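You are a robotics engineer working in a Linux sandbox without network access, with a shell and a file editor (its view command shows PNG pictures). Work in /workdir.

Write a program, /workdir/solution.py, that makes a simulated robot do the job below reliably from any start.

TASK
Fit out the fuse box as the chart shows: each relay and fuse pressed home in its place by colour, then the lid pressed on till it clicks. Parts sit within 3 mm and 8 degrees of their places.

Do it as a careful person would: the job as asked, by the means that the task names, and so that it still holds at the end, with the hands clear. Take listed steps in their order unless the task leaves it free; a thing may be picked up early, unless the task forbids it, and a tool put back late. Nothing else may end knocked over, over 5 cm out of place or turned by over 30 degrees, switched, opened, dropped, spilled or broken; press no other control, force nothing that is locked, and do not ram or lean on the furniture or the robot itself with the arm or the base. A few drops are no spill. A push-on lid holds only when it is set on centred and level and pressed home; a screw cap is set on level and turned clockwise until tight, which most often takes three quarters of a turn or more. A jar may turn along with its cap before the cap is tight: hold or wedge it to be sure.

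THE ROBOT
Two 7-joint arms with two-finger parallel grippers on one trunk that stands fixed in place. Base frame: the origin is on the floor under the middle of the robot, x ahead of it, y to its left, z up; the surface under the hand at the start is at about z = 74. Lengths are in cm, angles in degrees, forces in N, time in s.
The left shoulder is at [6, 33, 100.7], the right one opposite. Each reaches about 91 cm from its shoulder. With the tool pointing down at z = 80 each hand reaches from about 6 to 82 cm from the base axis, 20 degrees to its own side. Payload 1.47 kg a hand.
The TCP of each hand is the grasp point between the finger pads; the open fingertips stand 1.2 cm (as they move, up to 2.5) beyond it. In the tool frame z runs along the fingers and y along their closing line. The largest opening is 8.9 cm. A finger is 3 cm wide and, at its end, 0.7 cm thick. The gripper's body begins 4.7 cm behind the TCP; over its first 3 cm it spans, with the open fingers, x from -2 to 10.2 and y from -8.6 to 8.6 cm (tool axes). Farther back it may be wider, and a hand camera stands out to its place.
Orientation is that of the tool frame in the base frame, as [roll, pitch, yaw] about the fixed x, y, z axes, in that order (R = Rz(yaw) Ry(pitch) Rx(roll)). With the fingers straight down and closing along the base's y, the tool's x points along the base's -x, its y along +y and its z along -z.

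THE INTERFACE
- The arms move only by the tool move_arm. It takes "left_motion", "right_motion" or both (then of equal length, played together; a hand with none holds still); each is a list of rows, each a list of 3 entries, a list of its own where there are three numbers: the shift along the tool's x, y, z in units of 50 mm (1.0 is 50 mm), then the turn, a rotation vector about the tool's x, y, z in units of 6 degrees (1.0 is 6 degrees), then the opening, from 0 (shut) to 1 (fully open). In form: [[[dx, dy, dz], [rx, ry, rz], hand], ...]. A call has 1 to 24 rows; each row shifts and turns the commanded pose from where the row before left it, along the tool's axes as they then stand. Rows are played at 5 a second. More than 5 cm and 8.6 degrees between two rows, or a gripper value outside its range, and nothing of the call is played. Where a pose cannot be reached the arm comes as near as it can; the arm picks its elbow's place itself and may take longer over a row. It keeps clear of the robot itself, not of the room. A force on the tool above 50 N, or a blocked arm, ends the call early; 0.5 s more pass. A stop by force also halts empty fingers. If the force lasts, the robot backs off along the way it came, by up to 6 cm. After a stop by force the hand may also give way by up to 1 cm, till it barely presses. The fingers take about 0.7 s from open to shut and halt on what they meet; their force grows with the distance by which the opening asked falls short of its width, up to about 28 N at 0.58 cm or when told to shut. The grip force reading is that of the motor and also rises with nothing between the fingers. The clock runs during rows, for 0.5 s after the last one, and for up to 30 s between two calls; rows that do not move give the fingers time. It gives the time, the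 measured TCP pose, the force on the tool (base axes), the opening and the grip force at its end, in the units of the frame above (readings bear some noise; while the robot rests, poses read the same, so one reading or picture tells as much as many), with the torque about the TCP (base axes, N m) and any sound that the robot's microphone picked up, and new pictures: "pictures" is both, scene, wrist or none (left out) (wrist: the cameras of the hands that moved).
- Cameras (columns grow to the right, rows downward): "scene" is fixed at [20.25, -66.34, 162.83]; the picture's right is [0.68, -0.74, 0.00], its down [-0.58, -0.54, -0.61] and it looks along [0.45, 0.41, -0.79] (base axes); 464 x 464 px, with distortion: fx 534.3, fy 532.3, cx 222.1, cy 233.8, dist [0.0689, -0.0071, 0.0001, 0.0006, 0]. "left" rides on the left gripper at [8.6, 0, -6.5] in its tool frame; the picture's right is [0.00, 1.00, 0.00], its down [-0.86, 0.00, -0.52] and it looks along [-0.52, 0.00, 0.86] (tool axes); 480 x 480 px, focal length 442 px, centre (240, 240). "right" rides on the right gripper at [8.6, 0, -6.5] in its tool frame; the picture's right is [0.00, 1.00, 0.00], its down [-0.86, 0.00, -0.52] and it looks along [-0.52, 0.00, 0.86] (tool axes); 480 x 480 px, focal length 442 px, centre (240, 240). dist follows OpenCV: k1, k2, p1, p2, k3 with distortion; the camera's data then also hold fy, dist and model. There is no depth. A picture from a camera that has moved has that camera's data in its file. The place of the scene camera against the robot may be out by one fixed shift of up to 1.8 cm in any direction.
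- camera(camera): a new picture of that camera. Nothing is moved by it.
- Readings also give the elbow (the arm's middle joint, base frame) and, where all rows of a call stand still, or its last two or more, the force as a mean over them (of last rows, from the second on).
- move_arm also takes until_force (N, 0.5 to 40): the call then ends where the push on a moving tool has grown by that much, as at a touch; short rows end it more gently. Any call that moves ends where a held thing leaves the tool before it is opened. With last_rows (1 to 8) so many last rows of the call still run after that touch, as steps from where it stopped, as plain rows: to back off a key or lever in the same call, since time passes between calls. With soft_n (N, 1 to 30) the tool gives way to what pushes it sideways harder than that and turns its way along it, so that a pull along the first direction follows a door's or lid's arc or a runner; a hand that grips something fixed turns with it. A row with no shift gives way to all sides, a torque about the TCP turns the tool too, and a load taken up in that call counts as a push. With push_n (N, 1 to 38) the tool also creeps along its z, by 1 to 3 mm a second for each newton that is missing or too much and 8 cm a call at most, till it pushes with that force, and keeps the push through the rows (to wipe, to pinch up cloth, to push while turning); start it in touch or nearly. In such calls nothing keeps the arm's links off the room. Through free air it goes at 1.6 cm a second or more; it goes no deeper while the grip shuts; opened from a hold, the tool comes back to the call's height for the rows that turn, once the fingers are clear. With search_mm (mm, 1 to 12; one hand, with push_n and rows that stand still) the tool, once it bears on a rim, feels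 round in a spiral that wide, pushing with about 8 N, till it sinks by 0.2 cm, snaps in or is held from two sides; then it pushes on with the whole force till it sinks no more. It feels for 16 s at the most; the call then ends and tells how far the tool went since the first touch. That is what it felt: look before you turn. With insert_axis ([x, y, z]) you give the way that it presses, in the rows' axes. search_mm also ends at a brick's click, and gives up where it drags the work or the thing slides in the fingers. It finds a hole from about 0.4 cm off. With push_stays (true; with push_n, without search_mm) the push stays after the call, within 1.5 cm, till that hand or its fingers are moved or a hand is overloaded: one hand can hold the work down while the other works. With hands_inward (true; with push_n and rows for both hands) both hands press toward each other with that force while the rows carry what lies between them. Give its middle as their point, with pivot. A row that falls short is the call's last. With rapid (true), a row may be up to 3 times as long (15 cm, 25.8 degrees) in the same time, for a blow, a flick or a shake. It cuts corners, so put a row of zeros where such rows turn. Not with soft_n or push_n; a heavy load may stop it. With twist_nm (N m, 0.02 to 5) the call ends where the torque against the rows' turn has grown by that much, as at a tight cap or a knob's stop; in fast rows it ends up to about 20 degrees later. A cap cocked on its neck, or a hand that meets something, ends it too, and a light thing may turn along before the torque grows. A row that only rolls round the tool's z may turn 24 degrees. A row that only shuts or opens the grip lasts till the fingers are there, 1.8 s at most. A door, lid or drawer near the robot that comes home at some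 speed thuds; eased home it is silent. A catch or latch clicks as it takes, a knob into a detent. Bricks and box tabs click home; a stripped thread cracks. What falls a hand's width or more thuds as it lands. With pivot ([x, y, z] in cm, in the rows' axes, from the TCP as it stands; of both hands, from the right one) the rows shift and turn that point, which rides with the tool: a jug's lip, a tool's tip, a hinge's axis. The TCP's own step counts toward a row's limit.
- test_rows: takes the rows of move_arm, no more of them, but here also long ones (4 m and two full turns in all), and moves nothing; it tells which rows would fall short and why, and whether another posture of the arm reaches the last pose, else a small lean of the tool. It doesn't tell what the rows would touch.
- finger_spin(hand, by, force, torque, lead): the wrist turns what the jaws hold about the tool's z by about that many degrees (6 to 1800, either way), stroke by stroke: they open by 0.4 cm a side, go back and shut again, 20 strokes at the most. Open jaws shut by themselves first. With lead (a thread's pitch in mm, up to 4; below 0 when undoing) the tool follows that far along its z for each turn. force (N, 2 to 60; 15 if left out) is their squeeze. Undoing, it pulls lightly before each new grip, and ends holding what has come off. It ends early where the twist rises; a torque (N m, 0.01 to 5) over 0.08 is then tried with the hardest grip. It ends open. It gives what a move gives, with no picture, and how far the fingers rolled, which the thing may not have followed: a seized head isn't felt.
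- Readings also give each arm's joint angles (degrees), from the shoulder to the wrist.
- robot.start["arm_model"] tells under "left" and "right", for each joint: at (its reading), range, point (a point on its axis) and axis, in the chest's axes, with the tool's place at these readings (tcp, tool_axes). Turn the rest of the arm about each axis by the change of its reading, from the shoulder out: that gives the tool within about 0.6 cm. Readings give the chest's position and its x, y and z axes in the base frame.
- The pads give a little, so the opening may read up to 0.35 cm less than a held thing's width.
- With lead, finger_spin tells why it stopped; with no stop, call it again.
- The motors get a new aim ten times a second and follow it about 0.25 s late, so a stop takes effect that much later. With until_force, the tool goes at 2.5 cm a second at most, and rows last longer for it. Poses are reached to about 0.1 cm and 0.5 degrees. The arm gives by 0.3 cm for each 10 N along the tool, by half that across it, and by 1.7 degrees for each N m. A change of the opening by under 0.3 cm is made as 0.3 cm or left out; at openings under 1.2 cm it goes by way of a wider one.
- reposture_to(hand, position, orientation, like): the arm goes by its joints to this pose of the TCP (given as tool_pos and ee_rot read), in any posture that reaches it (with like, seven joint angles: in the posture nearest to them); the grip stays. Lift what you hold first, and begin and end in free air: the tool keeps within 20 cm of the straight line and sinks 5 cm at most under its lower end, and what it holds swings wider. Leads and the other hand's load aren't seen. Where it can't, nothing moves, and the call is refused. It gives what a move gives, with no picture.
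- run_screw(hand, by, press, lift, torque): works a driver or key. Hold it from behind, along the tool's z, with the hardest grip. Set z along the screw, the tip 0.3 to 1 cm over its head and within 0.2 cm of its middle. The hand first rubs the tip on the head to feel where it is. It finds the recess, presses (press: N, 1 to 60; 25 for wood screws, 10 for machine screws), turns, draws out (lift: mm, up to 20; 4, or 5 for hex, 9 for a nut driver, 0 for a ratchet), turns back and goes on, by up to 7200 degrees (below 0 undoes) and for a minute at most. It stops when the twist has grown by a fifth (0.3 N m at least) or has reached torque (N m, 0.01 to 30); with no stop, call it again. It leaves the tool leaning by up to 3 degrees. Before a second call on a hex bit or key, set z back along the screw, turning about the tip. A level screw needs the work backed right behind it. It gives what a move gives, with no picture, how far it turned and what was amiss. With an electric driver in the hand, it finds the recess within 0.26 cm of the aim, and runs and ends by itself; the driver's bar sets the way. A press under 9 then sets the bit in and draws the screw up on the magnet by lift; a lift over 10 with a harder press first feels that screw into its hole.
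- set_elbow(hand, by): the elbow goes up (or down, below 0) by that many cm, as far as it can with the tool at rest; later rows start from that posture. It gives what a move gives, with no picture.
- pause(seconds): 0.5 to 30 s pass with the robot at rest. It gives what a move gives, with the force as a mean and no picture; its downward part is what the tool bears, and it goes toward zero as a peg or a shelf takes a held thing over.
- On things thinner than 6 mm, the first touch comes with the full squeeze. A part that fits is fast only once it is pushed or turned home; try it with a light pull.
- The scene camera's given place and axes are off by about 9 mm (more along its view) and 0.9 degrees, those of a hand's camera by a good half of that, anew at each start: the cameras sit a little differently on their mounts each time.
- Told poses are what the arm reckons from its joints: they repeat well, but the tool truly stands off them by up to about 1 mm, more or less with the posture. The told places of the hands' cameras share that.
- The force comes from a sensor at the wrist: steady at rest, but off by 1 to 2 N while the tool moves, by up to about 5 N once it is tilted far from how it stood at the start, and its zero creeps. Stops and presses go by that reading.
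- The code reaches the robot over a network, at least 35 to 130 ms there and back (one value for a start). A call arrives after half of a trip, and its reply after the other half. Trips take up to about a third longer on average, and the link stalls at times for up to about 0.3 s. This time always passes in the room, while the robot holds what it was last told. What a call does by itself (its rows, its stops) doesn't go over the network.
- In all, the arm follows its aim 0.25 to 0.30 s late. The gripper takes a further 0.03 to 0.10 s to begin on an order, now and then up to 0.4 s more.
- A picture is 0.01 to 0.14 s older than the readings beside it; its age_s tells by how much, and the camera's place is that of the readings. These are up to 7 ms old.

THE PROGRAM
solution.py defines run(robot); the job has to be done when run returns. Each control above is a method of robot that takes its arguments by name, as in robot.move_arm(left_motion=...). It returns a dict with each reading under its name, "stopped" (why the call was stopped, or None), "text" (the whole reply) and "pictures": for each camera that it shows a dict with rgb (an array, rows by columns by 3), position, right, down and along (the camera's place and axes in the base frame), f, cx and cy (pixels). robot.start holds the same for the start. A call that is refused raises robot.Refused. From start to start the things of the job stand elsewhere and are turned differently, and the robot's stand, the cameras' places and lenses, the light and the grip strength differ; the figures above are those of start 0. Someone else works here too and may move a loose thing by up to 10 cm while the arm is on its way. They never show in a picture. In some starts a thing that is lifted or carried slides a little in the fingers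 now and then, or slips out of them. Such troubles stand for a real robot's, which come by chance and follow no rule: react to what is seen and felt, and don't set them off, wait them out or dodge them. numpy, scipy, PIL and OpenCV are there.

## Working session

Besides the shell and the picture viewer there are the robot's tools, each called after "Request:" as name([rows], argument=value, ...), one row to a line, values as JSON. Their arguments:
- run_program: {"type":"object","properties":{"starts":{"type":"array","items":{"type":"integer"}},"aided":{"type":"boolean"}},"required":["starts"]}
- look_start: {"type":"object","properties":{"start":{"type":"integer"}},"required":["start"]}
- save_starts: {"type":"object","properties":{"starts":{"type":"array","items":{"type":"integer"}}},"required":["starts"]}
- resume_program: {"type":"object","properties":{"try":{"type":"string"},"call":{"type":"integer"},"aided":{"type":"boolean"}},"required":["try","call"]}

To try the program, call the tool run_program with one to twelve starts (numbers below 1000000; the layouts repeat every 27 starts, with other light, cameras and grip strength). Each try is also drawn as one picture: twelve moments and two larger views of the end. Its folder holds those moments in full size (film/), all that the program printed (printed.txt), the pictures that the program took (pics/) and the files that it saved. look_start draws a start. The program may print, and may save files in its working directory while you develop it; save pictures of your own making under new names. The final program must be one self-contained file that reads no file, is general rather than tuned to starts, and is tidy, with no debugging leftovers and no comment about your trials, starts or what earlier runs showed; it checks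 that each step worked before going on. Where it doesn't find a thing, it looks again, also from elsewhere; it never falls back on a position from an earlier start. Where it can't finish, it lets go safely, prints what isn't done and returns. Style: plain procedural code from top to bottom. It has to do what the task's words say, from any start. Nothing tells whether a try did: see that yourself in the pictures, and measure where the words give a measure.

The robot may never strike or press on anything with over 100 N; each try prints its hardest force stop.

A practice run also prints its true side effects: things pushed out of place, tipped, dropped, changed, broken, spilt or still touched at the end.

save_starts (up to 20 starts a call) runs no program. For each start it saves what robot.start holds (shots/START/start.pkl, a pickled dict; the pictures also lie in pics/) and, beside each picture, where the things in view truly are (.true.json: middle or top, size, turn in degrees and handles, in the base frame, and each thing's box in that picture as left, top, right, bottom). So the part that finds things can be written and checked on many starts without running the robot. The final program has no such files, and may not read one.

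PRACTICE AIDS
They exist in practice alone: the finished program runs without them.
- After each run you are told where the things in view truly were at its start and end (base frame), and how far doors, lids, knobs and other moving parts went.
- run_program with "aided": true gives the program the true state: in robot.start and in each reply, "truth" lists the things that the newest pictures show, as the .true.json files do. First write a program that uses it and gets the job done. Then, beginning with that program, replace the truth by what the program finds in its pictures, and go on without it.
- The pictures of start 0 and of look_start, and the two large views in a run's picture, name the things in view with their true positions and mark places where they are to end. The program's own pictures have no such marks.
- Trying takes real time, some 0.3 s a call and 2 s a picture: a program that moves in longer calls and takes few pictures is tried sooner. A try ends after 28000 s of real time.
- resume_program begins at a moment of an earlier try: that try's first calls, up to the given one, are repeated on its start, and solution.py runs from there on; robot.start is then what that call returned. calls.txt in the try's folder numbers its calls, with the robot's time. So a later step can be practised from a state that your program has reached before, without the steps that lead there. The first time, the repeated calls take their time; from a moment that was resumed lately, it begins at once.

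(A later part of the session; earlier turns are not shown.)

```bash
cd /workdir; cat src/g_plan.py src/h_hand.py
```

```text
# ---------------------------------------------------------------- planning

# How high the hand comes in over a grasp or a goal.
HOVER = 4.8


def span_between_pads(thing, in_hand):
    """Where a thing's shape begins and ends along the closing line."""
    shape = thing.shape if abs(in_hand[1, 2]) > 0.7 else BODY[thing.kind]
    along = apply(in_hand, np.vstack([corners(block) for block in shape]))[:, 1]
    return along.min(), along.max()


def grasps(thing, axes, tilts=range(-60, 61, 5), offsets=(0, -0.8, 0.8, -1.5, 1.5), lifts=(0, 0.4, 0.8, 1.3)):
    """Ways to take a thing as it rests: its pose in the tool's frame, and how poor that hold is."""
    low, high = bounds(BODY[thing.kind])
    bulk = low + (high - low) * np.array(list(product(np.linspace(0.05, 0.95, 10), repeat=3)))
    floor = lowest(thing.pose, BODY[thing.kind]) + (GRIP_FOOT[thing.kind] if thing.rest == "upright" else 0.17)
    for axis, flip, tilt, offset, lift in product(axes, (90, -90), tilts, offsets, lifts):
        if abs(thing.pose[2, axis]) > 0.5:
            continue
        tool = (shift(*spot_of(thing)) @ about_z(heading(thing.pose[:, axis]) + flip) @ POINTING_DOWN
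                @ about_y(tilt) @ shift(offset, 0, 0))
        first, last = span_between_pads(thing, inverse(tool) @ thing.pose)
        tip = fingertip(last - first)
        depth = (tool[2, 3] - 1.5 * abs(tool[2, 0]) - floor - lift) / -tool[2, 2]
        in_hand = inverse(tool @ shift(0, (first + last) / 2, depth - tip)) @ thing.pose
        x, _, z = apply(in_hand, bulk).T
        covered = np.mean((np.abs(x) < 1.5) & (z < tip) & (np.abs(x) + z < tip + 1.25))
        if covered > 0.08:
            yield in_hand, 0.2 / covered + 0.3 * abs(offset) + GRIP_COST[thing.kind][axis]


def room_for_hand(pose, opening, solids):
    """How much room the open fingers have beside things; below zero where the hand does not fit."""
    fingers = apply(pose, finger_skin(round(opening, 1)))
    if clearance(fingers, solids[:1]) < 0.1 or clearance(apply(pose, HAND_SKIN), solids, 1) < 0.7:
        return -1.0
    return clearance(fingers, solids[1:], 1) - 0.08


def cheapest(plans):
    return min(filter(None, plans), key=lambda plan: plan.cost, default=None)


def plan_move(job, hand, thing, holds, goals, skews=(0,)):
    """The easiest way for a hand to take a thing by one of the holds and bring it to one of the goals, or None.

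    Each goal is a pose of the thing and a cost. A skew turns the open hand against the thing,
    which may then square up between the closing pads.
    """
    solids, takes, best = obstacles(job, thing), [], SimpleNamespace(cost=np.inf)
    if not goals:
        return None
    poses, extras = map(np.array, zip(*goals))
    skewed = np.array([turned_about(spot_of(thing), (0, 0, skew)) @ thing.pose for skew in skews])
    for in_hand, poorness in holds:
        end_costs, starts = extras + awkwardness(job, hand, poses @ inverse(in_hand)), skewed @ inverse(in_hand)
        for grasp, cost in zip(starts, poorness + np.abs(skews) / 12 + awkwardness(job, hand, starts)):
            failures = sum(length(grasp - failed) < 0.9 for failed in job.failed_grasps)
            takes.append((cost + failures + end_costs, in_hand, grasp))
    for totals, in_hand, grasp in sorted(takes, key=lambda take: take[0].min()):
        if totals.min() >= best.cost - 0.25:
            break
        size = np.ptp(span_between_pads(thing, in_hand))
        gape = 2 * np.abs(span_between_pads(thing, inverse(grasp) @ thing.pose)).max()
        room, opening = max((min(room_for_hand(grasp, gape + 2 * gap, solids), gap), gape + 2 * gap)
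                            for gap in (0.6, 0.3, 0.15))
        if room <= 0 or not all(can_reach(job, hand, pose) for pose in (grasp, raised(grasp, HOVER))):
            continue
        catches_more = clearance(apply(grasp, finger_skin(round(size - 0.8, 1))), solids[1:], 1) < 0
        for index in np.argsort(totals)[:6]:
            total, end = totals[index] + 0.15 / max(room, 0.05) + 4 * catches_more, poses[index] @ inverse(in_hand)
            if (total < best.cost and room_for_hand(end, size + 0.8, solids) > 0
                    and all(can_reach(job, hand, pose) for pose in (end, raised(end, HOVER)))):
                best = SimpleNamespace(cost=total, hand=hand, thing=thing, in_hand=in_hand, grasp=grasp,
                                       opening=opening, goal=poses[index])
    return best if best.cost < np.inf else None


def seats(job, hand, place):
    """The poses in which a thing sits right in its place; only relays have a right way round."""
    x, y = PLACES.get(place, (0, 0))
    seat = job.box_for[hand] @ shift(x, y, LID_SEAT if place == "lid" else 0)
    return [seat] if kind_at(place) == "relay" else [seat, seat @ about_z(180)]


def plan_fitting(job, thing, place):
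    """Straight from where an upright thing stands into its place; one that is loose on the box may be cocked."""
    if thing.rest != "upright" or lies_on_box(job, thing):
        return None
    holds = list(grasps(thing, (1,) if thing.kind == "fuse" else (0, 1), range(-45, 46, 5), (0, -0.8, 0.8), (0,)))
    return cheapest(plan_move(job, hand, thing, holds, [(seat, 0) for seat in seats(job, hand, place)])
                    for hand in OTHER)


def fitting_hand(job):
    return min(OTHER, key=lambda hand: length(shoulder(job, hand) - job.box[:3, 3]))


def head_hold(depth):
    """A fuse's pose in a hand whose fingers reach this far over its head."""
    return shift(0, 0, fingertip(0.9) + bounds(BODY["fuse"])[1][2] - depth) @ POINTING_DOWN


def plan_handover(job, thing):
    """One hand takes a lying fuse by its ends and offers its head to the other one."""
    taker = fitting_hand(job)
    lies_clear = clearance(apply(thing.pose, skin(bounds(thing.shape), 0.4)), obstacles(job, thing)[1:]) > 0.05
    if thing.kind != "fuse" or thing.rest != "flat" or not lies_clear:
        return None
    offers = []
    for x, height in product((42, 46, 38), (9, 12, 15)):
        taking = shift(x, 0, job.table + height) @ about_x(-45 * SIDE[taker]) @ POINTING_DOWN
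        if room_for_hand(raised(taking, -1.5), 3, obstacles(job)) > 0 and can_reach(job, taker, taking):
            offers += [(taking @ head_hold(0.9) @ about_z(turn), height / 20) for turn in (0, 180)]
    holds = [hold for hold in grasps(thing, (0,), (0,), (-1.6, 1.6), (0,)) if inverse(hold[0])[2, 3] < 0]
    return plan_move(job, OTHER[taker], thing, holds, offers)


def free_spots(job, thing):
    """Places on the bare table, well away from other things, that are reached with ease; each with a cost."""
    solids, spots = obstacles(job, thing)[1:], []
    sideways, room = ((0, -18, 18), 7) if thing.kind != "lid" else ((45 * SIDE[fitting_hand(job)],), 15)
    for y in sideways:
        easy = np.array([47, y, job.table])
        rated = [(room - clearance(spot[None], solids, room) + 0.1 * length(spot - easy) + abs(y) / 60, spot)
                 for spot in easy + grid(10, 8, 2).reshape(-1, 3)]
        spots.append(min(rated, key=lambda entry: entry[0]))
    return spots


def rest_of(kind, pose):
    if abs(pose[2, 2]) > 0.7:
        return "upright" if pose[2, 2] > 0 else "upside down"
    return "on end" if kind == "fuse" and abs(pose[2, 0]) > 0.7 else "flat"


def table_goals(thing, turn, spots):
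    """Poses all round for a thing that is turned so; one that lies is best taken with its top toward the robot."""
    poses = [resting(thing.kind, about_z(yaw) @ turn, (0, 0), 0) for yaw in range(0, 360, 20)]
    return [(shift(*spot) @ pose, cost + 1 + pose[0, 2]) for (cost, spot), pose in product(spots, poses)]


def plan_regrip(job, thing):
    """To a free spot, turned over on the way if that brings the thing nearer to being fitted."""
    spots, ways = free_spots(job, thing), {}
    for axis, quarter in product(range(3), (0,) if thing.kind == "lid" or thing.rest == "askew" else (0, 90, -90)):
        if abs(thing.pose[2, axis]) < 0.5:
            turn = spin(thing.pose[:3, axis] * quarter) @ shift(*-thing.pose[:3, 3]) @ thing.pose
            skews = (0, -15, 15, -28, 28) if thing.rest == "flat" and not quarter else (0,)
            ways.setdefault(STEPS_LEFT[thing.kind][rest_of(thing.kind, turn)], []).append((axis, turn, skews))
    for steps in sorted(ways):
        if plan := cheapest(plan_move(job, hand, thing, grasps(thing, (axis,)), table_goals(thing, turn, spots), skews)
                            for hand, (axis, turn, skews) in product(OTHER, ways[steps])):
            return plan
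    return None


def plan_putting_aside(job, hand):
    """A pose on the table for the thing that a hand holds."""
    thing, solids, goals = job.held[hand], obstacles(job), []
    spots = free_spots(job, thing)
    for turn in (np.eye(4), about_x(90), about_x(-90), about_y(90), about_y(-90), about_x(180)):
        steps = STEPS_LEFT[thing.kind].get(rest_of(thing.kind, turn), np.inf)
        goals += [(2 * steps + extra + awkwardness(job, hand, pose @ inverse(thing.in_hand)), pose)
                  for pose, extra in table_goals(thing, turn, spots)]
    for drop, (cost, pose) in product((0, 0.4, 1), sorted(goals, key=lambda goal: goal[0])):
        end = raised(pose, drop) @ inverse(thing.in_hand)
        if cost < np.inf and room_for_hand(end, thing.size + 1.6, solids) > 0 and can_reach(job, hand, end):
            return raised(pose, drop)
    raise Setback(f"there is no place to put the {thing.colour} {thing.kind} down")


def neighbours(job, thing):
    """The job's own things that may keep the fingers off a thing, the nearest first."""
    points = apply(thing.pose, skin(bounds(thing.shape), 0.5))
    gaps = [(clearance(points, solids_of(other.pose, other.shape)), other) for other in known_things(job)
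            if other is not thing and other.colour in job.colours.values()]
    return [other for gap, other in sorted(gaps, key=lambda entry: entry[0]) if gap < 2.5]


def next_step(job, thing, place):
    """What is best done with a thing now: the way to take it, and the action that follows."""
    if plan := plan_fitting(job, thing, place):
        return plan, fit_in
    if plan := plan_handover(job, thing):
        return plan, hand_over
    for movable in [thing] + (neighbours(job, thing) if job.setbacks and place != "lid" else []):
        if plan := plan_regrip(job, movable):
            return plan, set_down
    raise Setback(f"the {thing.colour} {thing.kind} cannot be taken as it lies")


# ---------------------------------------------------------------- handling

def rise(job, hand, height):
    glide(job, hand, raised(tool_pose(job, hand), height), 1.0)


def creep_to(job, hand, goal, slack=0.4):
    """Goes the last stretch gently; a touch just short of the goal will do, an earlier one is a setback."""
    if glide(job, hand, goal, 0.5, until_force=6):
        settle(job, hand, goal)
    elif length((tool_pose(job, hand) - goal)[:3, 3]) < slack:
        glide(job, hand, tool_pose(job, hand) @ shift(0, 0, -0.1))
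    else:
        raise Setback(f"the {hand} hand touched something on its way")


def close_on(job, hand, thing, in_hand, grasp):
    """Shuts the fingers on a thing that is to sit so in a hand at the pose grasp."""
    x, _, z = apply(inverse(tool_pose(job, hand)), grasp[:3, 3])
    square, skewed = (np.ptp(span_between_pads(thing, pose)) for pose in (in_hand, inverse(grasp) @ thing.pose))
    if thing.rest == "askew":
        square, skewed = np.ptp(bounds(BODY[thing.kind]), axis=0).min(), skewed + 0.6
    set_opening(job, hand, 0)
    if not square - 0.42 < width(job, hand) < skewed + 0.42:
        raise Setback(f"the {hand} hand has no proper grip on the {thing.colour} {thing.kind}")
    thing.in_hand, thing.size, job.held[hand] = shift(x, 0, z) @ in_hand, min(square, width(job, hand)), thing


def has_lost_grip(job, hand):
    return width(job, hand) < job.held[hand].size - 0.4


def check_grip(job, hand):
    if has_lost_grip(job, hand):
        raise Setback(f"the {job.held[hand].kind} slipped out of the {hand} hand")


def let_go(job, hand, gap=0.4):
    set_opening(job, hand, min(width(job, hand) + 2 * gap, FULL_OPENING))
    job.held[hand] = None


def pick(job, plan):
    hand, is_askew = plan.hand, plan.thing.rest == "askew"
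    park(job, OTHER[hand])
    set_opening(job, hand, plan.opening)
    travel(job, hand, raised(plan.grasp, HOVER))
    creep_to(job, hand, plan.grasp, 1.2 if is_askew else 0.4)
    close_on(job, hand, plan.thing, plan.in_hand, plan.grasp)
    job.loose = [thing for thing in job.loose if thing is not plan.thing]
    job.fitted = {place: thing for place, thing in job.fitted.items() if thing is not plan.thing}
    plan.thing.doubt = np.inf
    rise(job, hand, HOVER + 4 * is_askew)
    check_grip(job, hand)


def carry(job, hand, goal):
    """Brings the held thing to a pose in free air."""
    travel(job, hand, goal @ inverse(job.held[hand].in_hand))
    check_grip(job, hand)


def lower_onto_table(job, hand, goal):
    thing = job.held[hand]
    carry(job, hand, raised(goal, HOVER))
    end = goal @ inverse(thing.in_hand)
    if glide(job, hand, raised(end, 0.6), 0.5, until_force=4):
        glide(job, hand, raised(end, -0.1), 0.12, until_force=3)
    thing.pose = tool_pose(job, hand) @ thing.in_hand
    thing.rest = rest_of(thing.kind, thing.pose)
    job.loose.append(thing)
    let_go(job, hand, 0.8)
    rise(job, hand, HOVER)


def set_down(job, plan, _place):
    pick(job, plan)
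    lower_onto_table(job, plan.hand, plan.goal)


def push_down(job, hand, force, rows=10, **options):
    play(job, hand, STAND_STILL * rows, push_n=force, insert_axis=(-tool_pose(job, hand)[2, :3]).tolist(), **options)


def press_home(job, hand):
    """Presses straight down, harder by small steps, till it clicks; then takes the load off."""
    for force in (10, 17, 22, 26, 29, 32, 34, 36, 38, 38, 38):
        if not job.clicked:
            push_down(job, hand, force, 5, soft_n=4)
    push_down(job, hand, 1, 6, soft_n=2)


def press_with_fingertips(job, thing):
    """Presses on a part's top with a shut hand."""
    hand, top = fitting_hand(job), apply(thing.pose, (0, 0, bounds(BODY[thing.kind])[1][2]))
    poses = [shift(*top) @ about_z(yaw) @ POINTING_DOWN @ shift(0, 0, -0.4) @ about_y(tilt)
             @ shift(np.clip(tilt / 5, -1.1, 1.1), 0, 0.4 - fingertip(0))
             for yaw, tilt in product(range(0, 360, 30), range(-30, 31, 10))]
    pose = min(poses, key=lambda pose: awkwardness(job, hand, pose) + awkwardness(job, hand, raised(pose, HOVER)))
    park(job, OTHER[hand])
    set_opening(job, hand, 0)
    travel(job, hand, raised(pose, HOVER))
    creep_to(job, hand, raised(pose, 1.4))
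    glide(job, hand, raised(pose, -0.3), 0.2, until_force=4)
    if -0.2 < (tool_pose(job, hand) - pose)[2, 3] < 1:
        press_home(job, hand)
    rise(job, hand, HOVER)


def insert(job, hand, place, seat):
    """Sets the held thing into its place and presses it home."""
    thing = job.held[hand]
    carry(job, hand, raised(seat, HOVER))
    end = seat @ inverse(thing.in_hand)
    creep_to(job, hand, raised(end, job.box_for[hand][2, 3] - lowest(seat, thing.shape) + 0.7))
    check_grip(job, hand)
    job.clicked = False

    def has_entered():
        return job.clicked or tool_pose(job, hand)[2, 3] < end[2, 3] + 0.8

    if place == "lid":
        glide(job, hand, end, 0.15, until_force=4)
    for within in (4, 7):
        if not has_entered():
            push_down(job, hand, 30, search_mm=within)
    if not has_entered():
        raise Setback(f"the {thing.colour} {thing.kind} did not go into its place")
    if not job.clicked:
        press_home(job, hand)
    if place == "lid" and not job.clicked:
        raise Setback("the lid did not click")
    thing.pose, thing.rest = seat, "upright"
    let_go(job, hand)
    job.loose.append(thing)
    rise(job, hand, HOVER)
    if not job.clicked:
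        press_with_fingertips(job, thing)
    if not job.clicked:
        raise Setback(f"the {thing.colour} {thing.kind} did not go home")
    job.fitted[place] = job.loose.pop()


def fit_in(job, plan, place):
    pick(job, plan)
    insert(job, plan.hand, place, plan.goal)


def easiest(job, hand, poses, in_hand):
    """Of a thing's poses, the one that suits a hand that holds it so."""
    return min(poses, key=lambda pose: awkwardness(job, hand, pose @ inverse(in_hand)))


def hand_over(job, plan, place):
    giver, taker, thing, in_hand = plan.hand, OTHER[plan.hand], plan.thing, head_hold(0.9)
    pick(job, plan)
    carry(job, giver, plan.goal)
    thing.pose = tool_pose(job, giver) @ thing.in_hand
    grasp = easiest(job, taker, [thing.pose, thing.pose @ about_z(180)], in_hand) @ inverse(in_hand)
    set_opening(job, taker, 2.4)
    travel(job, taker, grasp @ shift(0, 0, -HOVER))
    creep_to(job, taker, grasp)
    close_on(job, taker, thing, in_hand, grasp)
    let_go(job, giver, 0.8)
    glide(job, taker, grasp @ shift(0, 0, -HOVER - 1), 1.0)
    park(job, giver)
    insert(job, taker, place, easiest(job, taker, seats(job, taker, place), in_hand))


def free_hands(job):
    """Gets both hands clear and empty: what they still hold is put on the table."""
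    for hand in OTHER:
        if thing := job.held[hand]:
            play(job, hand, STAND_STILL * 2)
        if thing and has_lost_grip(job, hand):
            thing.pose = resting(thing.kind, np.eye(4), tool_pose(job, hand)[:3, 3], job.table)
            job.loose.append(thing)
            job.held[hand] = None
        if job.opening[hand] == 0 and not job.held[hand]:
            let_go(job, hand)
    for hand in sorted(OTHER, key=lambda hand: bool(job.held[hand])):
        if length((tool_pose(job, hand) - tool_pose(job, OTHER[hand]))[:3, 3]) < 7:
            glide(job, hand, tool_pose(job, hand) @ shift(0, 0, -HOVER - 1), 1.0)
        elif clearance(apply(tool_pose(job, hand), carried_skin(job, hand)), obstacles(job)) < 2:
            rise(job, hand, HOVER)
    for hand in OTHER:
        if job.held[hand]:
            park(job, OTHER[hand])
            lower_onto_table(job, hand, plan_putting_aside(job, hand))
```

```bash
cd /workdir; cat src/i_main.py dev/wrap.py
```

```text
# ---------------------------------------------------------------- the job

# Points of the table that are looked at from high up, and more for when something is not found.
SURVEY = [(45, 22), (72, 22), (45, -3), (45, -30), (68, -5), (63, -30), (63, -55)]
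WIDER_SURVEY = [(38, -58), (80, -50), (85, -15), (85, 15), (65, 45), (38, 45), (32, 10), (32, -20)]


def new_job(robot):
    job = SimpleNamespace(
        robot=robot, readings=dict(robot.start), arm_model=robot.start["arm_model"], table=74.0,
        chest=shift(*robot.start["chest position"]), box=None, rack=None, chart=None, colours={}, box_for={},
        loose=[], fitted={}, failed_grasps=[], clicked=False, setbacks=0, random=np.random.default_rng(0),
        opening=dict.fromkeys(OTHER, FULL_OPENING),
        held=dict.fromkeys(OTHER), tint=dict.fromkeys(OTHER), mount=dict.fromkeys(OTHER, np.eye(4)))
    job.camera_on_tool = {hand: inverse(tool_pose(job, hand)) @ told_camera(robot.start["pictures"][hand])
                          for hand in OTHER}
    return job


def hands_near(job, point):
    return sorted(OTHER, key=lambda hand: length(shoulder(job, hand) - point))


def overview(job, points):
    targets = [np.array([x, y, job.table]) for x, y in points]
    return [look_at(job, hands_near(job, target + (0, 4, 0)), target, 44) for target in targets]


def locate_chart(job):
    for ahead, aside in product((27, 40, 15), (2, -7, 11, -16, 20)):
        target = apply(job.box, (ahead, aside, 8))
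        if found := read_chart(job, look_at(job, hands_near(job, target), target, 50, slants=(48, 36), toward=0)):
            job.chart, job.colours = found
            return
    raise Setback("the chart cannot be read")


def get_ready(job):
    """Finds the box, the rack, the chart, the lid and the parts, and calibrates both hands' cameras."""
    views, job.loose = [], []
    for points in (SURVEY, WIDER_SURVEY):
        views += overview(job, points)
        job.box, job.rack, lid = find_box(job, views), find_rack(job, views), find_lid(job, views)
        if not any(pose is None for pose in (job.box, job.rack, lid)):
            break
    if job.box is None or job.rack is None:
        raise Setback("the fuse box or the rack cannot be found")
    if lid is not None:
        job.loose.append(new_thing("lid", "black", lid, "upright", family=None))
    locate_chart(job)
    view = look_at(job, hands_near(job, job.box[:3, 3]), job.box[:3, 3], 32)
    job.box = match_slots(view, job.box, np.arange(-7.5, 8, 1.5))
    job.box[2, 3] = job.table + BOX_HEIGHT
    for hand in hands_near(job, job.box[:3, 3]):
        job.box = job.box_for[hand] = calibrate(job, hand)
    if abs(job.box[2, 3] - BOX_HEIGHT - job.table) > 0.4:
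        job.table = job.box[2, 3] - BOX_HEIGHT
        raise Setback("the table is at another height than was thought")
    view = look_at(job, hands_near(job, job.rack[:3, 3]), job.rack[:3, 3], 26)
    pale = tidied(view.masks["pale"], 9, 0)
    job.rack = fit_outline(view, pale, job.rack, RACK_BODY, job.rack, (1, 1, 0, 0, 0, 5), 24)[0]
    for view in views + [view]:
        view.pose = view.told @ job.mount[view.hand]
        note_parts(job, find_parts(job, view))


def candidates(job, place):
    return [thing for thing in job.loose if thing.kind == kind_at(place) and thing.colour == job.colours.get(place)]


def look_closely(job, place, quality):
    """A part for this place as it is seen from close by just now, or None if no more are known.

    A part that has been handled, so that its doubt is endless, comes first; then one that lies on the box.
    """
    for _ in range(5):
        if not candidates(job, place):
            break
        thing = min(candidates(job, place),
                    key=lambda part: (part.doubt < np.inf, not lies_on_box(job, part), part.doubt))
        spot = spot_of(thing)
        view = look_at(job, hands_near(job, spot), spot, 21)
        seen = find_parts(job, view, quality)
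        if (thing.family == "plain" and is_over(spot, *camouflage(job, thing.colour), 2)
                and all(part.colour != thing.colour for part in seen)):
            seen += find_camouflaged(job, view, thing.colour, quality)
        job.loose = [old for old in job.loose
                     if old is not thing and (old.kind == "lid" or not shows_well(job, view, old))]
        note_parts(job, seen)
        for part in candidates(job, place):
            if any(part is other for other in seen) and length(spot_of(part) - spot) < 2.5:
                return part
    return None


def locate_part(job, place):
    """A part for this place: it is sought where it was last seen, and then ever more widely."""
    colour = job.colours[place]
    for points, quality in (([], 1), (SURVEY, 1), (WIDER_SURVEY, 1), (SURVEY + WIDER_SURVEY, 0.5)):
        for view in overview(job, points):
            note_parts(job, [part for part in find_parts(job, view, quality) if quality == 1 or part.colour == colour])
        if points and colour in SHADES and not candidates(job, place):
            job.loose.append(new_thing("relay", colour, camouflage(job, colour)[0], "upright", family="plain",
                                       shade=(-1, 0.2, 0.6)[SHADES.index(colour)], doubt=np.inf))
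        if part := look_closely(job, place, quality):
            return part
    raise Setback(f"no {colour} {kind_at(place)} can be found")


def locate_lid(job):
    """The lid as it is seen from close by just now."""
    known = next((thing.pose for thing in job.loose if thing.kind == "lid"), None)
    for points in ([], SURVEY, WIDER_SURVEY):
        pose = find_lid(job, overview(job, points)) if points else known
        if pose is not None:
            spot = np.r_[pose[:2, 3], job.table + BOX_HEIGHT]
            views = [look_at(job, hands_near(job, spot), spot, 34, slants=slants) for slants in ((0, 12, 24), (48, 56))]
            if lid := fit_lid(job, *views):
                job.loose = [thing for thing in job.loose if thing.kind != "lid"] + [lid]
                return lid
    raise Setback("the lid cannot be found")


def work_on(job, place):
    """Takes the thing for a place one step nearer to being fitted."""
    thing = locate_lid(job) if place == "lid" else locate_part(job, place)
    plan, action = next_step(job, thing, place)
    job.failed_grasps.append(plan.grasp)
    action(job, plan, place)
    job.failed_grasps.pop()


def stands_in_place(view, part):
    """Whether a picture shows a fuse's colour, or a relay's words the right way up, where its top should be."""
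    if part.kind == "relay":
        return words_match(view, part.pose) > 0.3
    top = project(view, apply(part.pose @ shift(0, 0, bounds(BODY["fuse"])[1][2]), grid(1.3, 0.35, 0.05)))
    beside = silhouette(view, part.pose, BODY["fuse"], 0.8) & ~silhouette(view, part.pose, BODY["fuse"], 0.3)
    colour = view.masks[part.family]
    return sample(colour.astype(np.float32), top).mean() > 0.3 and colour[beside].sum() < 0.08 * beside.sum()


def inspect_box(job):
    """Looks for parts that lie loose on the box, and else for fitted ones that do not stand in their places."""
    hands = hands_near(job, job.box[:3, 3])
    view = look_at(job, hands, job.box[:3, 3], 28)
    strays = [part for part in find_parts(job, view) if lies_on_box(job, part)]
    note_parts(job, strays)
    if strays and len(job.fitted) < len(PLACES):
        return
    for place, part in list(job.fitted.items()):
        if not stands_in_place(view, part) and not stands_in_place(look_at(job, hands, spot_of(part), 21), part):
            print(f"{place}: the part is not seen in its place")
            job.loose.append(job.fitted.pop(place))


def withdraw(job):
    for hand in OTHER:
        park(job, hand)


def put_down_here(job):
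    """Lowers what the hands still hold till it bears on something, and lets go."""
    for hand in OTHER:
        if job.held[hand]:
            with suppress(Setback):
                glide(job, hand, raised(tool_pose(job, hand), -30), 0.4, until_force=4)
                let_go(job, hand, 0.8)
                rise(job, hand, HOVER)


def attempt(job, step, *arguments):
    """Does a step with free hands, and tells whether it worked; a picture that makes no sense is a setback too."""
    try:
        free_hands(job)
        step(job, *arguments)
    except (Setback, IndexError, ValueError, cv2.error) as setback:
        print(*arguments, setback, sep=": ")
        return False
    return True


def fill(job, places):
    """Fills these places: first those whose parts lie in the way on the box, and last those that give trouble."""
    effort = dict.fromkeys(places, 0)
    while empty := [place for place in places if place not in job.fitted and effort[place] < 40]:
        place = min(empty, key=lambda place: (not any(lies_on_box(job, part) for part in candidates(job, place)),
                                              effort[place] // 10))
        has_worked = attempt(job, work_on, place)
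        effort[place] += 1 if has_worked else 2
        job.setbacks = 0 if has_worked else job.setbacks + 1
        if place != "lid" and (not has_worked or len(job.fitted) == len(PLACES)):
            any(attempt(job, inspect_box) for _ in range(2))


def run(robot):
    job = new_job(robot)
    if any(attempt(job, get_ready) for _ in range(4)):
        fill(job, PLACES)
    if len(job.fitted) == len(PLACES):
        fill(job, ["lid"])
    if not any(attempt(job, withdraw) for _ in range(3)):
        put_down_here(job)
    undone = [place for place in (*PLACES, "lid") if place not in job.fitted]
    print("Not fitted: " + ", ".join(undone) if undone else "The fuse box is fitted out and its lid is on.")

# ================================================================ dev wrapper
import pickle,time,traceback
np.set_printoptions(precision=2,suppress=True,linewidth=200)
DEV=SimpleNamespace(views=[],events=[],truth={},job=None,t0=time.time())
def _wrap(name):
    def deco(f):
        orig=globals()[name];globals()[name]=lambda *a,**k:f(orig,*a,**k)
    return deco
def _log(*a): print(f"[{DEV.job.readings['t']:.0f} c{DEV.calls}]",*a)
DEV.calls=0
@_wrap('new_job')
def _(o,robot):
    DEV.job=o(robot);return DEV.job
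@_wrap('command')
def _(o,job,control,**k):
    DEV.calls+=1
    try: r=o(job,control,**k)
    except Setback:
        _log('refused',control,*([k['hand'],joint_angles(job,k['hand']).round(),np.round(k['like']),tool_pose(job,k['hand'])[:3,3].round(),np.round(k['position'])] if 'like' in k else []));raise
    f=max(length(r.get(h+'_force',0)) for h in OTHER)
    if r.get('stopped') or r.get('heard') or f>max(9,k.get('push_n',0)+5):
        _log('   ',control,{a:b for a,b in k.items() if a in('push_n','until_force','search_mm')},str(r.get('stopped'))[:70],'| heard',r.get('heard'),'F',round(f),[v for a,v in r.items() if 'since' in a])
    return r
def _state(job): return dict(box=job.box,rack=job.rack,chart=job.chart,loose=[dict(vars(t)) for t in job.loose],fitted={p:dict(vars(t)) for p,t in job.fitted.items()},held={h:t and dict(vars(t)) for h,t in job.held.items()},box_for=dict(job.box_for))
@_wrap('take_picture')
def _(o,job,hand):
    v=o(job,hand)
    DEV.views.append(dict(v={**{k:getattr(v,k) for k in('hand','told','pose','focal','middle','tool','opening','tint')},'rgb':cv2.imencode('.png',v.rgb.astype(np.uint8))[1]},truth=job.readings.get('truth'),call=DEV.calls,t=job.readings['t'],where=[f.name for f in traceback.extract_stack() if f.name not in('_','<lambda>')][-5:],**_state(job)))
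    return v
def _true(job,thing,pose):
    T=[t for t in job.readings.get('truth') or [] if t['name'].endswith(thing.kind) and (thing.kind=='lid' or t['name'].startswith(thing.colour))]
    if not T: return ''
    c=apply(pose,np.mean(bounds(thing.shape),0));t=min(T,key=lambda t:length(c-t['centre']))
    return f"true-est {t['centre']-c} tilt {t['tilt']} yaw {wrap(t['yaw']-90-heading(pose[:,0])) if pose[2,2]>.9 else wrap(t['yaw']-180-heading(pose[:,2])):.0f}"
@_wrap('next_step')
def _(o,job,thing,place):
    t=time.process_time();p,a=o(job,thing,place)
    _log(place,thing.colour,thing.rest,spot_of(thing),_true(job,thing,thing.pose),'->',a.__name__,p.hand,f'cost {p.cost:.1f} tilt {np.degrees(np.arcsin(p.grasp[2,0])):.0f} open {p.opening:.1f} cpu {time.process_time()-t:.0f} v{len(DEV.views)-1} k{DEV.events[-1][0]}')
    return p,a
@_wrap('close_on')
def _(o,job,hand,thing,*a):
    try: o(job,hand,thing,*a)
    finally: _log('    closed',hand,width(job,hand),job.readings[hand+'_gripper_force'],job.readings[hand+'_force'])
    if EXTRA: take_picture(job,hand)
@_wrap('carry')
def _(o,job,hand,*a):
    o(job,hand,*a)
    if EXTRA:
        take_picture(job,hand);t=job.held[hand];_log('    carried',width(job,hand),_true(job,t,tool_pose(job,hand)@t.in_hand),f'v{len(DEV.views)-1}')
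@_wrap('push_down')
def _(o,job,hand,*a,**k):
    r=o(job,hand,*a,**k);t=job.held[hand]
    if t and (a[0] in(30,1)): _log('    pushed',apply(inverse(job.box_for[hand])@tool_pose(job,hand),t.in_hand[:3,3]),width(job,hand),job.readings[hand+'_force'])
    return r
@_wrap('press_with_fingertips')
def _(o,job,*a):
    r=o(job,*a);_log('    tips',r,job.clicked);return r
@_wrap('stands_in_place')
def _(o,view,part):
    r=o(view,part)
    DEV.scores.append(round(words_match(view,part.pose) if part.kind=='relay' else float(sample(view.masks[part.family].astype(np.float32),project(view, apply(part.pose @ shift(0, 0, 2.16), grid(1.3, 0.35, 0.05)))).mean()),2));return r
@_wrap('inspect_box')
def _(o,job):
    DEV.scores=[];o(job);_log('inspect',min(DEV.scores,default=1),len(DEV.scores),f'v{len(DEV.views)-1}')
def _check(o,job,*a):
    DEV.events.append((DEV.calls,pickle.dumps({k:v for k,v in vars(job).items() if k not in('robot','readings')})));return o(job,*a)
_wrap('locate_part')(_check);_wrap('locate_lid')(_check)
def _resume(robot,d,call):
    job=SimpleNamespace(**pickle.loads(dict(pickle.load(open(f'/workdir/runs/{d}/jobs.pkl','rb')))[call]),robot=robot,readings=dict(robot.start))
    DEV.job=job;DEV.calls=call;return job
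@_wrap('get_ready')
def _(o,job):
    o(job);_log('box',*[job.box_for[h][:3,3] for h in OTHER],'rack',job.rack[:3,3]-job.box[:3,3],''.join(c[:3] for c in job.colours.values())=='blagrewhibrooragrebluyelgrebluyelredora',len(job.loose),sorted(t.colour[:4] for t in job.loose))
_print=print;_LOG=open('log.txt','w',buffering=1)
def print(*a,**k): _print(*a,file=_LOG,**k)
@_wrap('run')
def _(o,robot):
    try: o(robot)
    except Exception as e:
        print(traceback.format_exc());_print('CRASH',repr(e),traceback.extract_tb(e.__traceback__)[-1])
    pickle.dump(DEV.events,open('jobs.pkl','wb'));pickle.dump(DEV.views,open('views.pkl','wb'))
    _print('fitted',len(DEV.job.fitted),'real',round(time.time()-DEV.t0),'cpu',round(time.process_time()))
```

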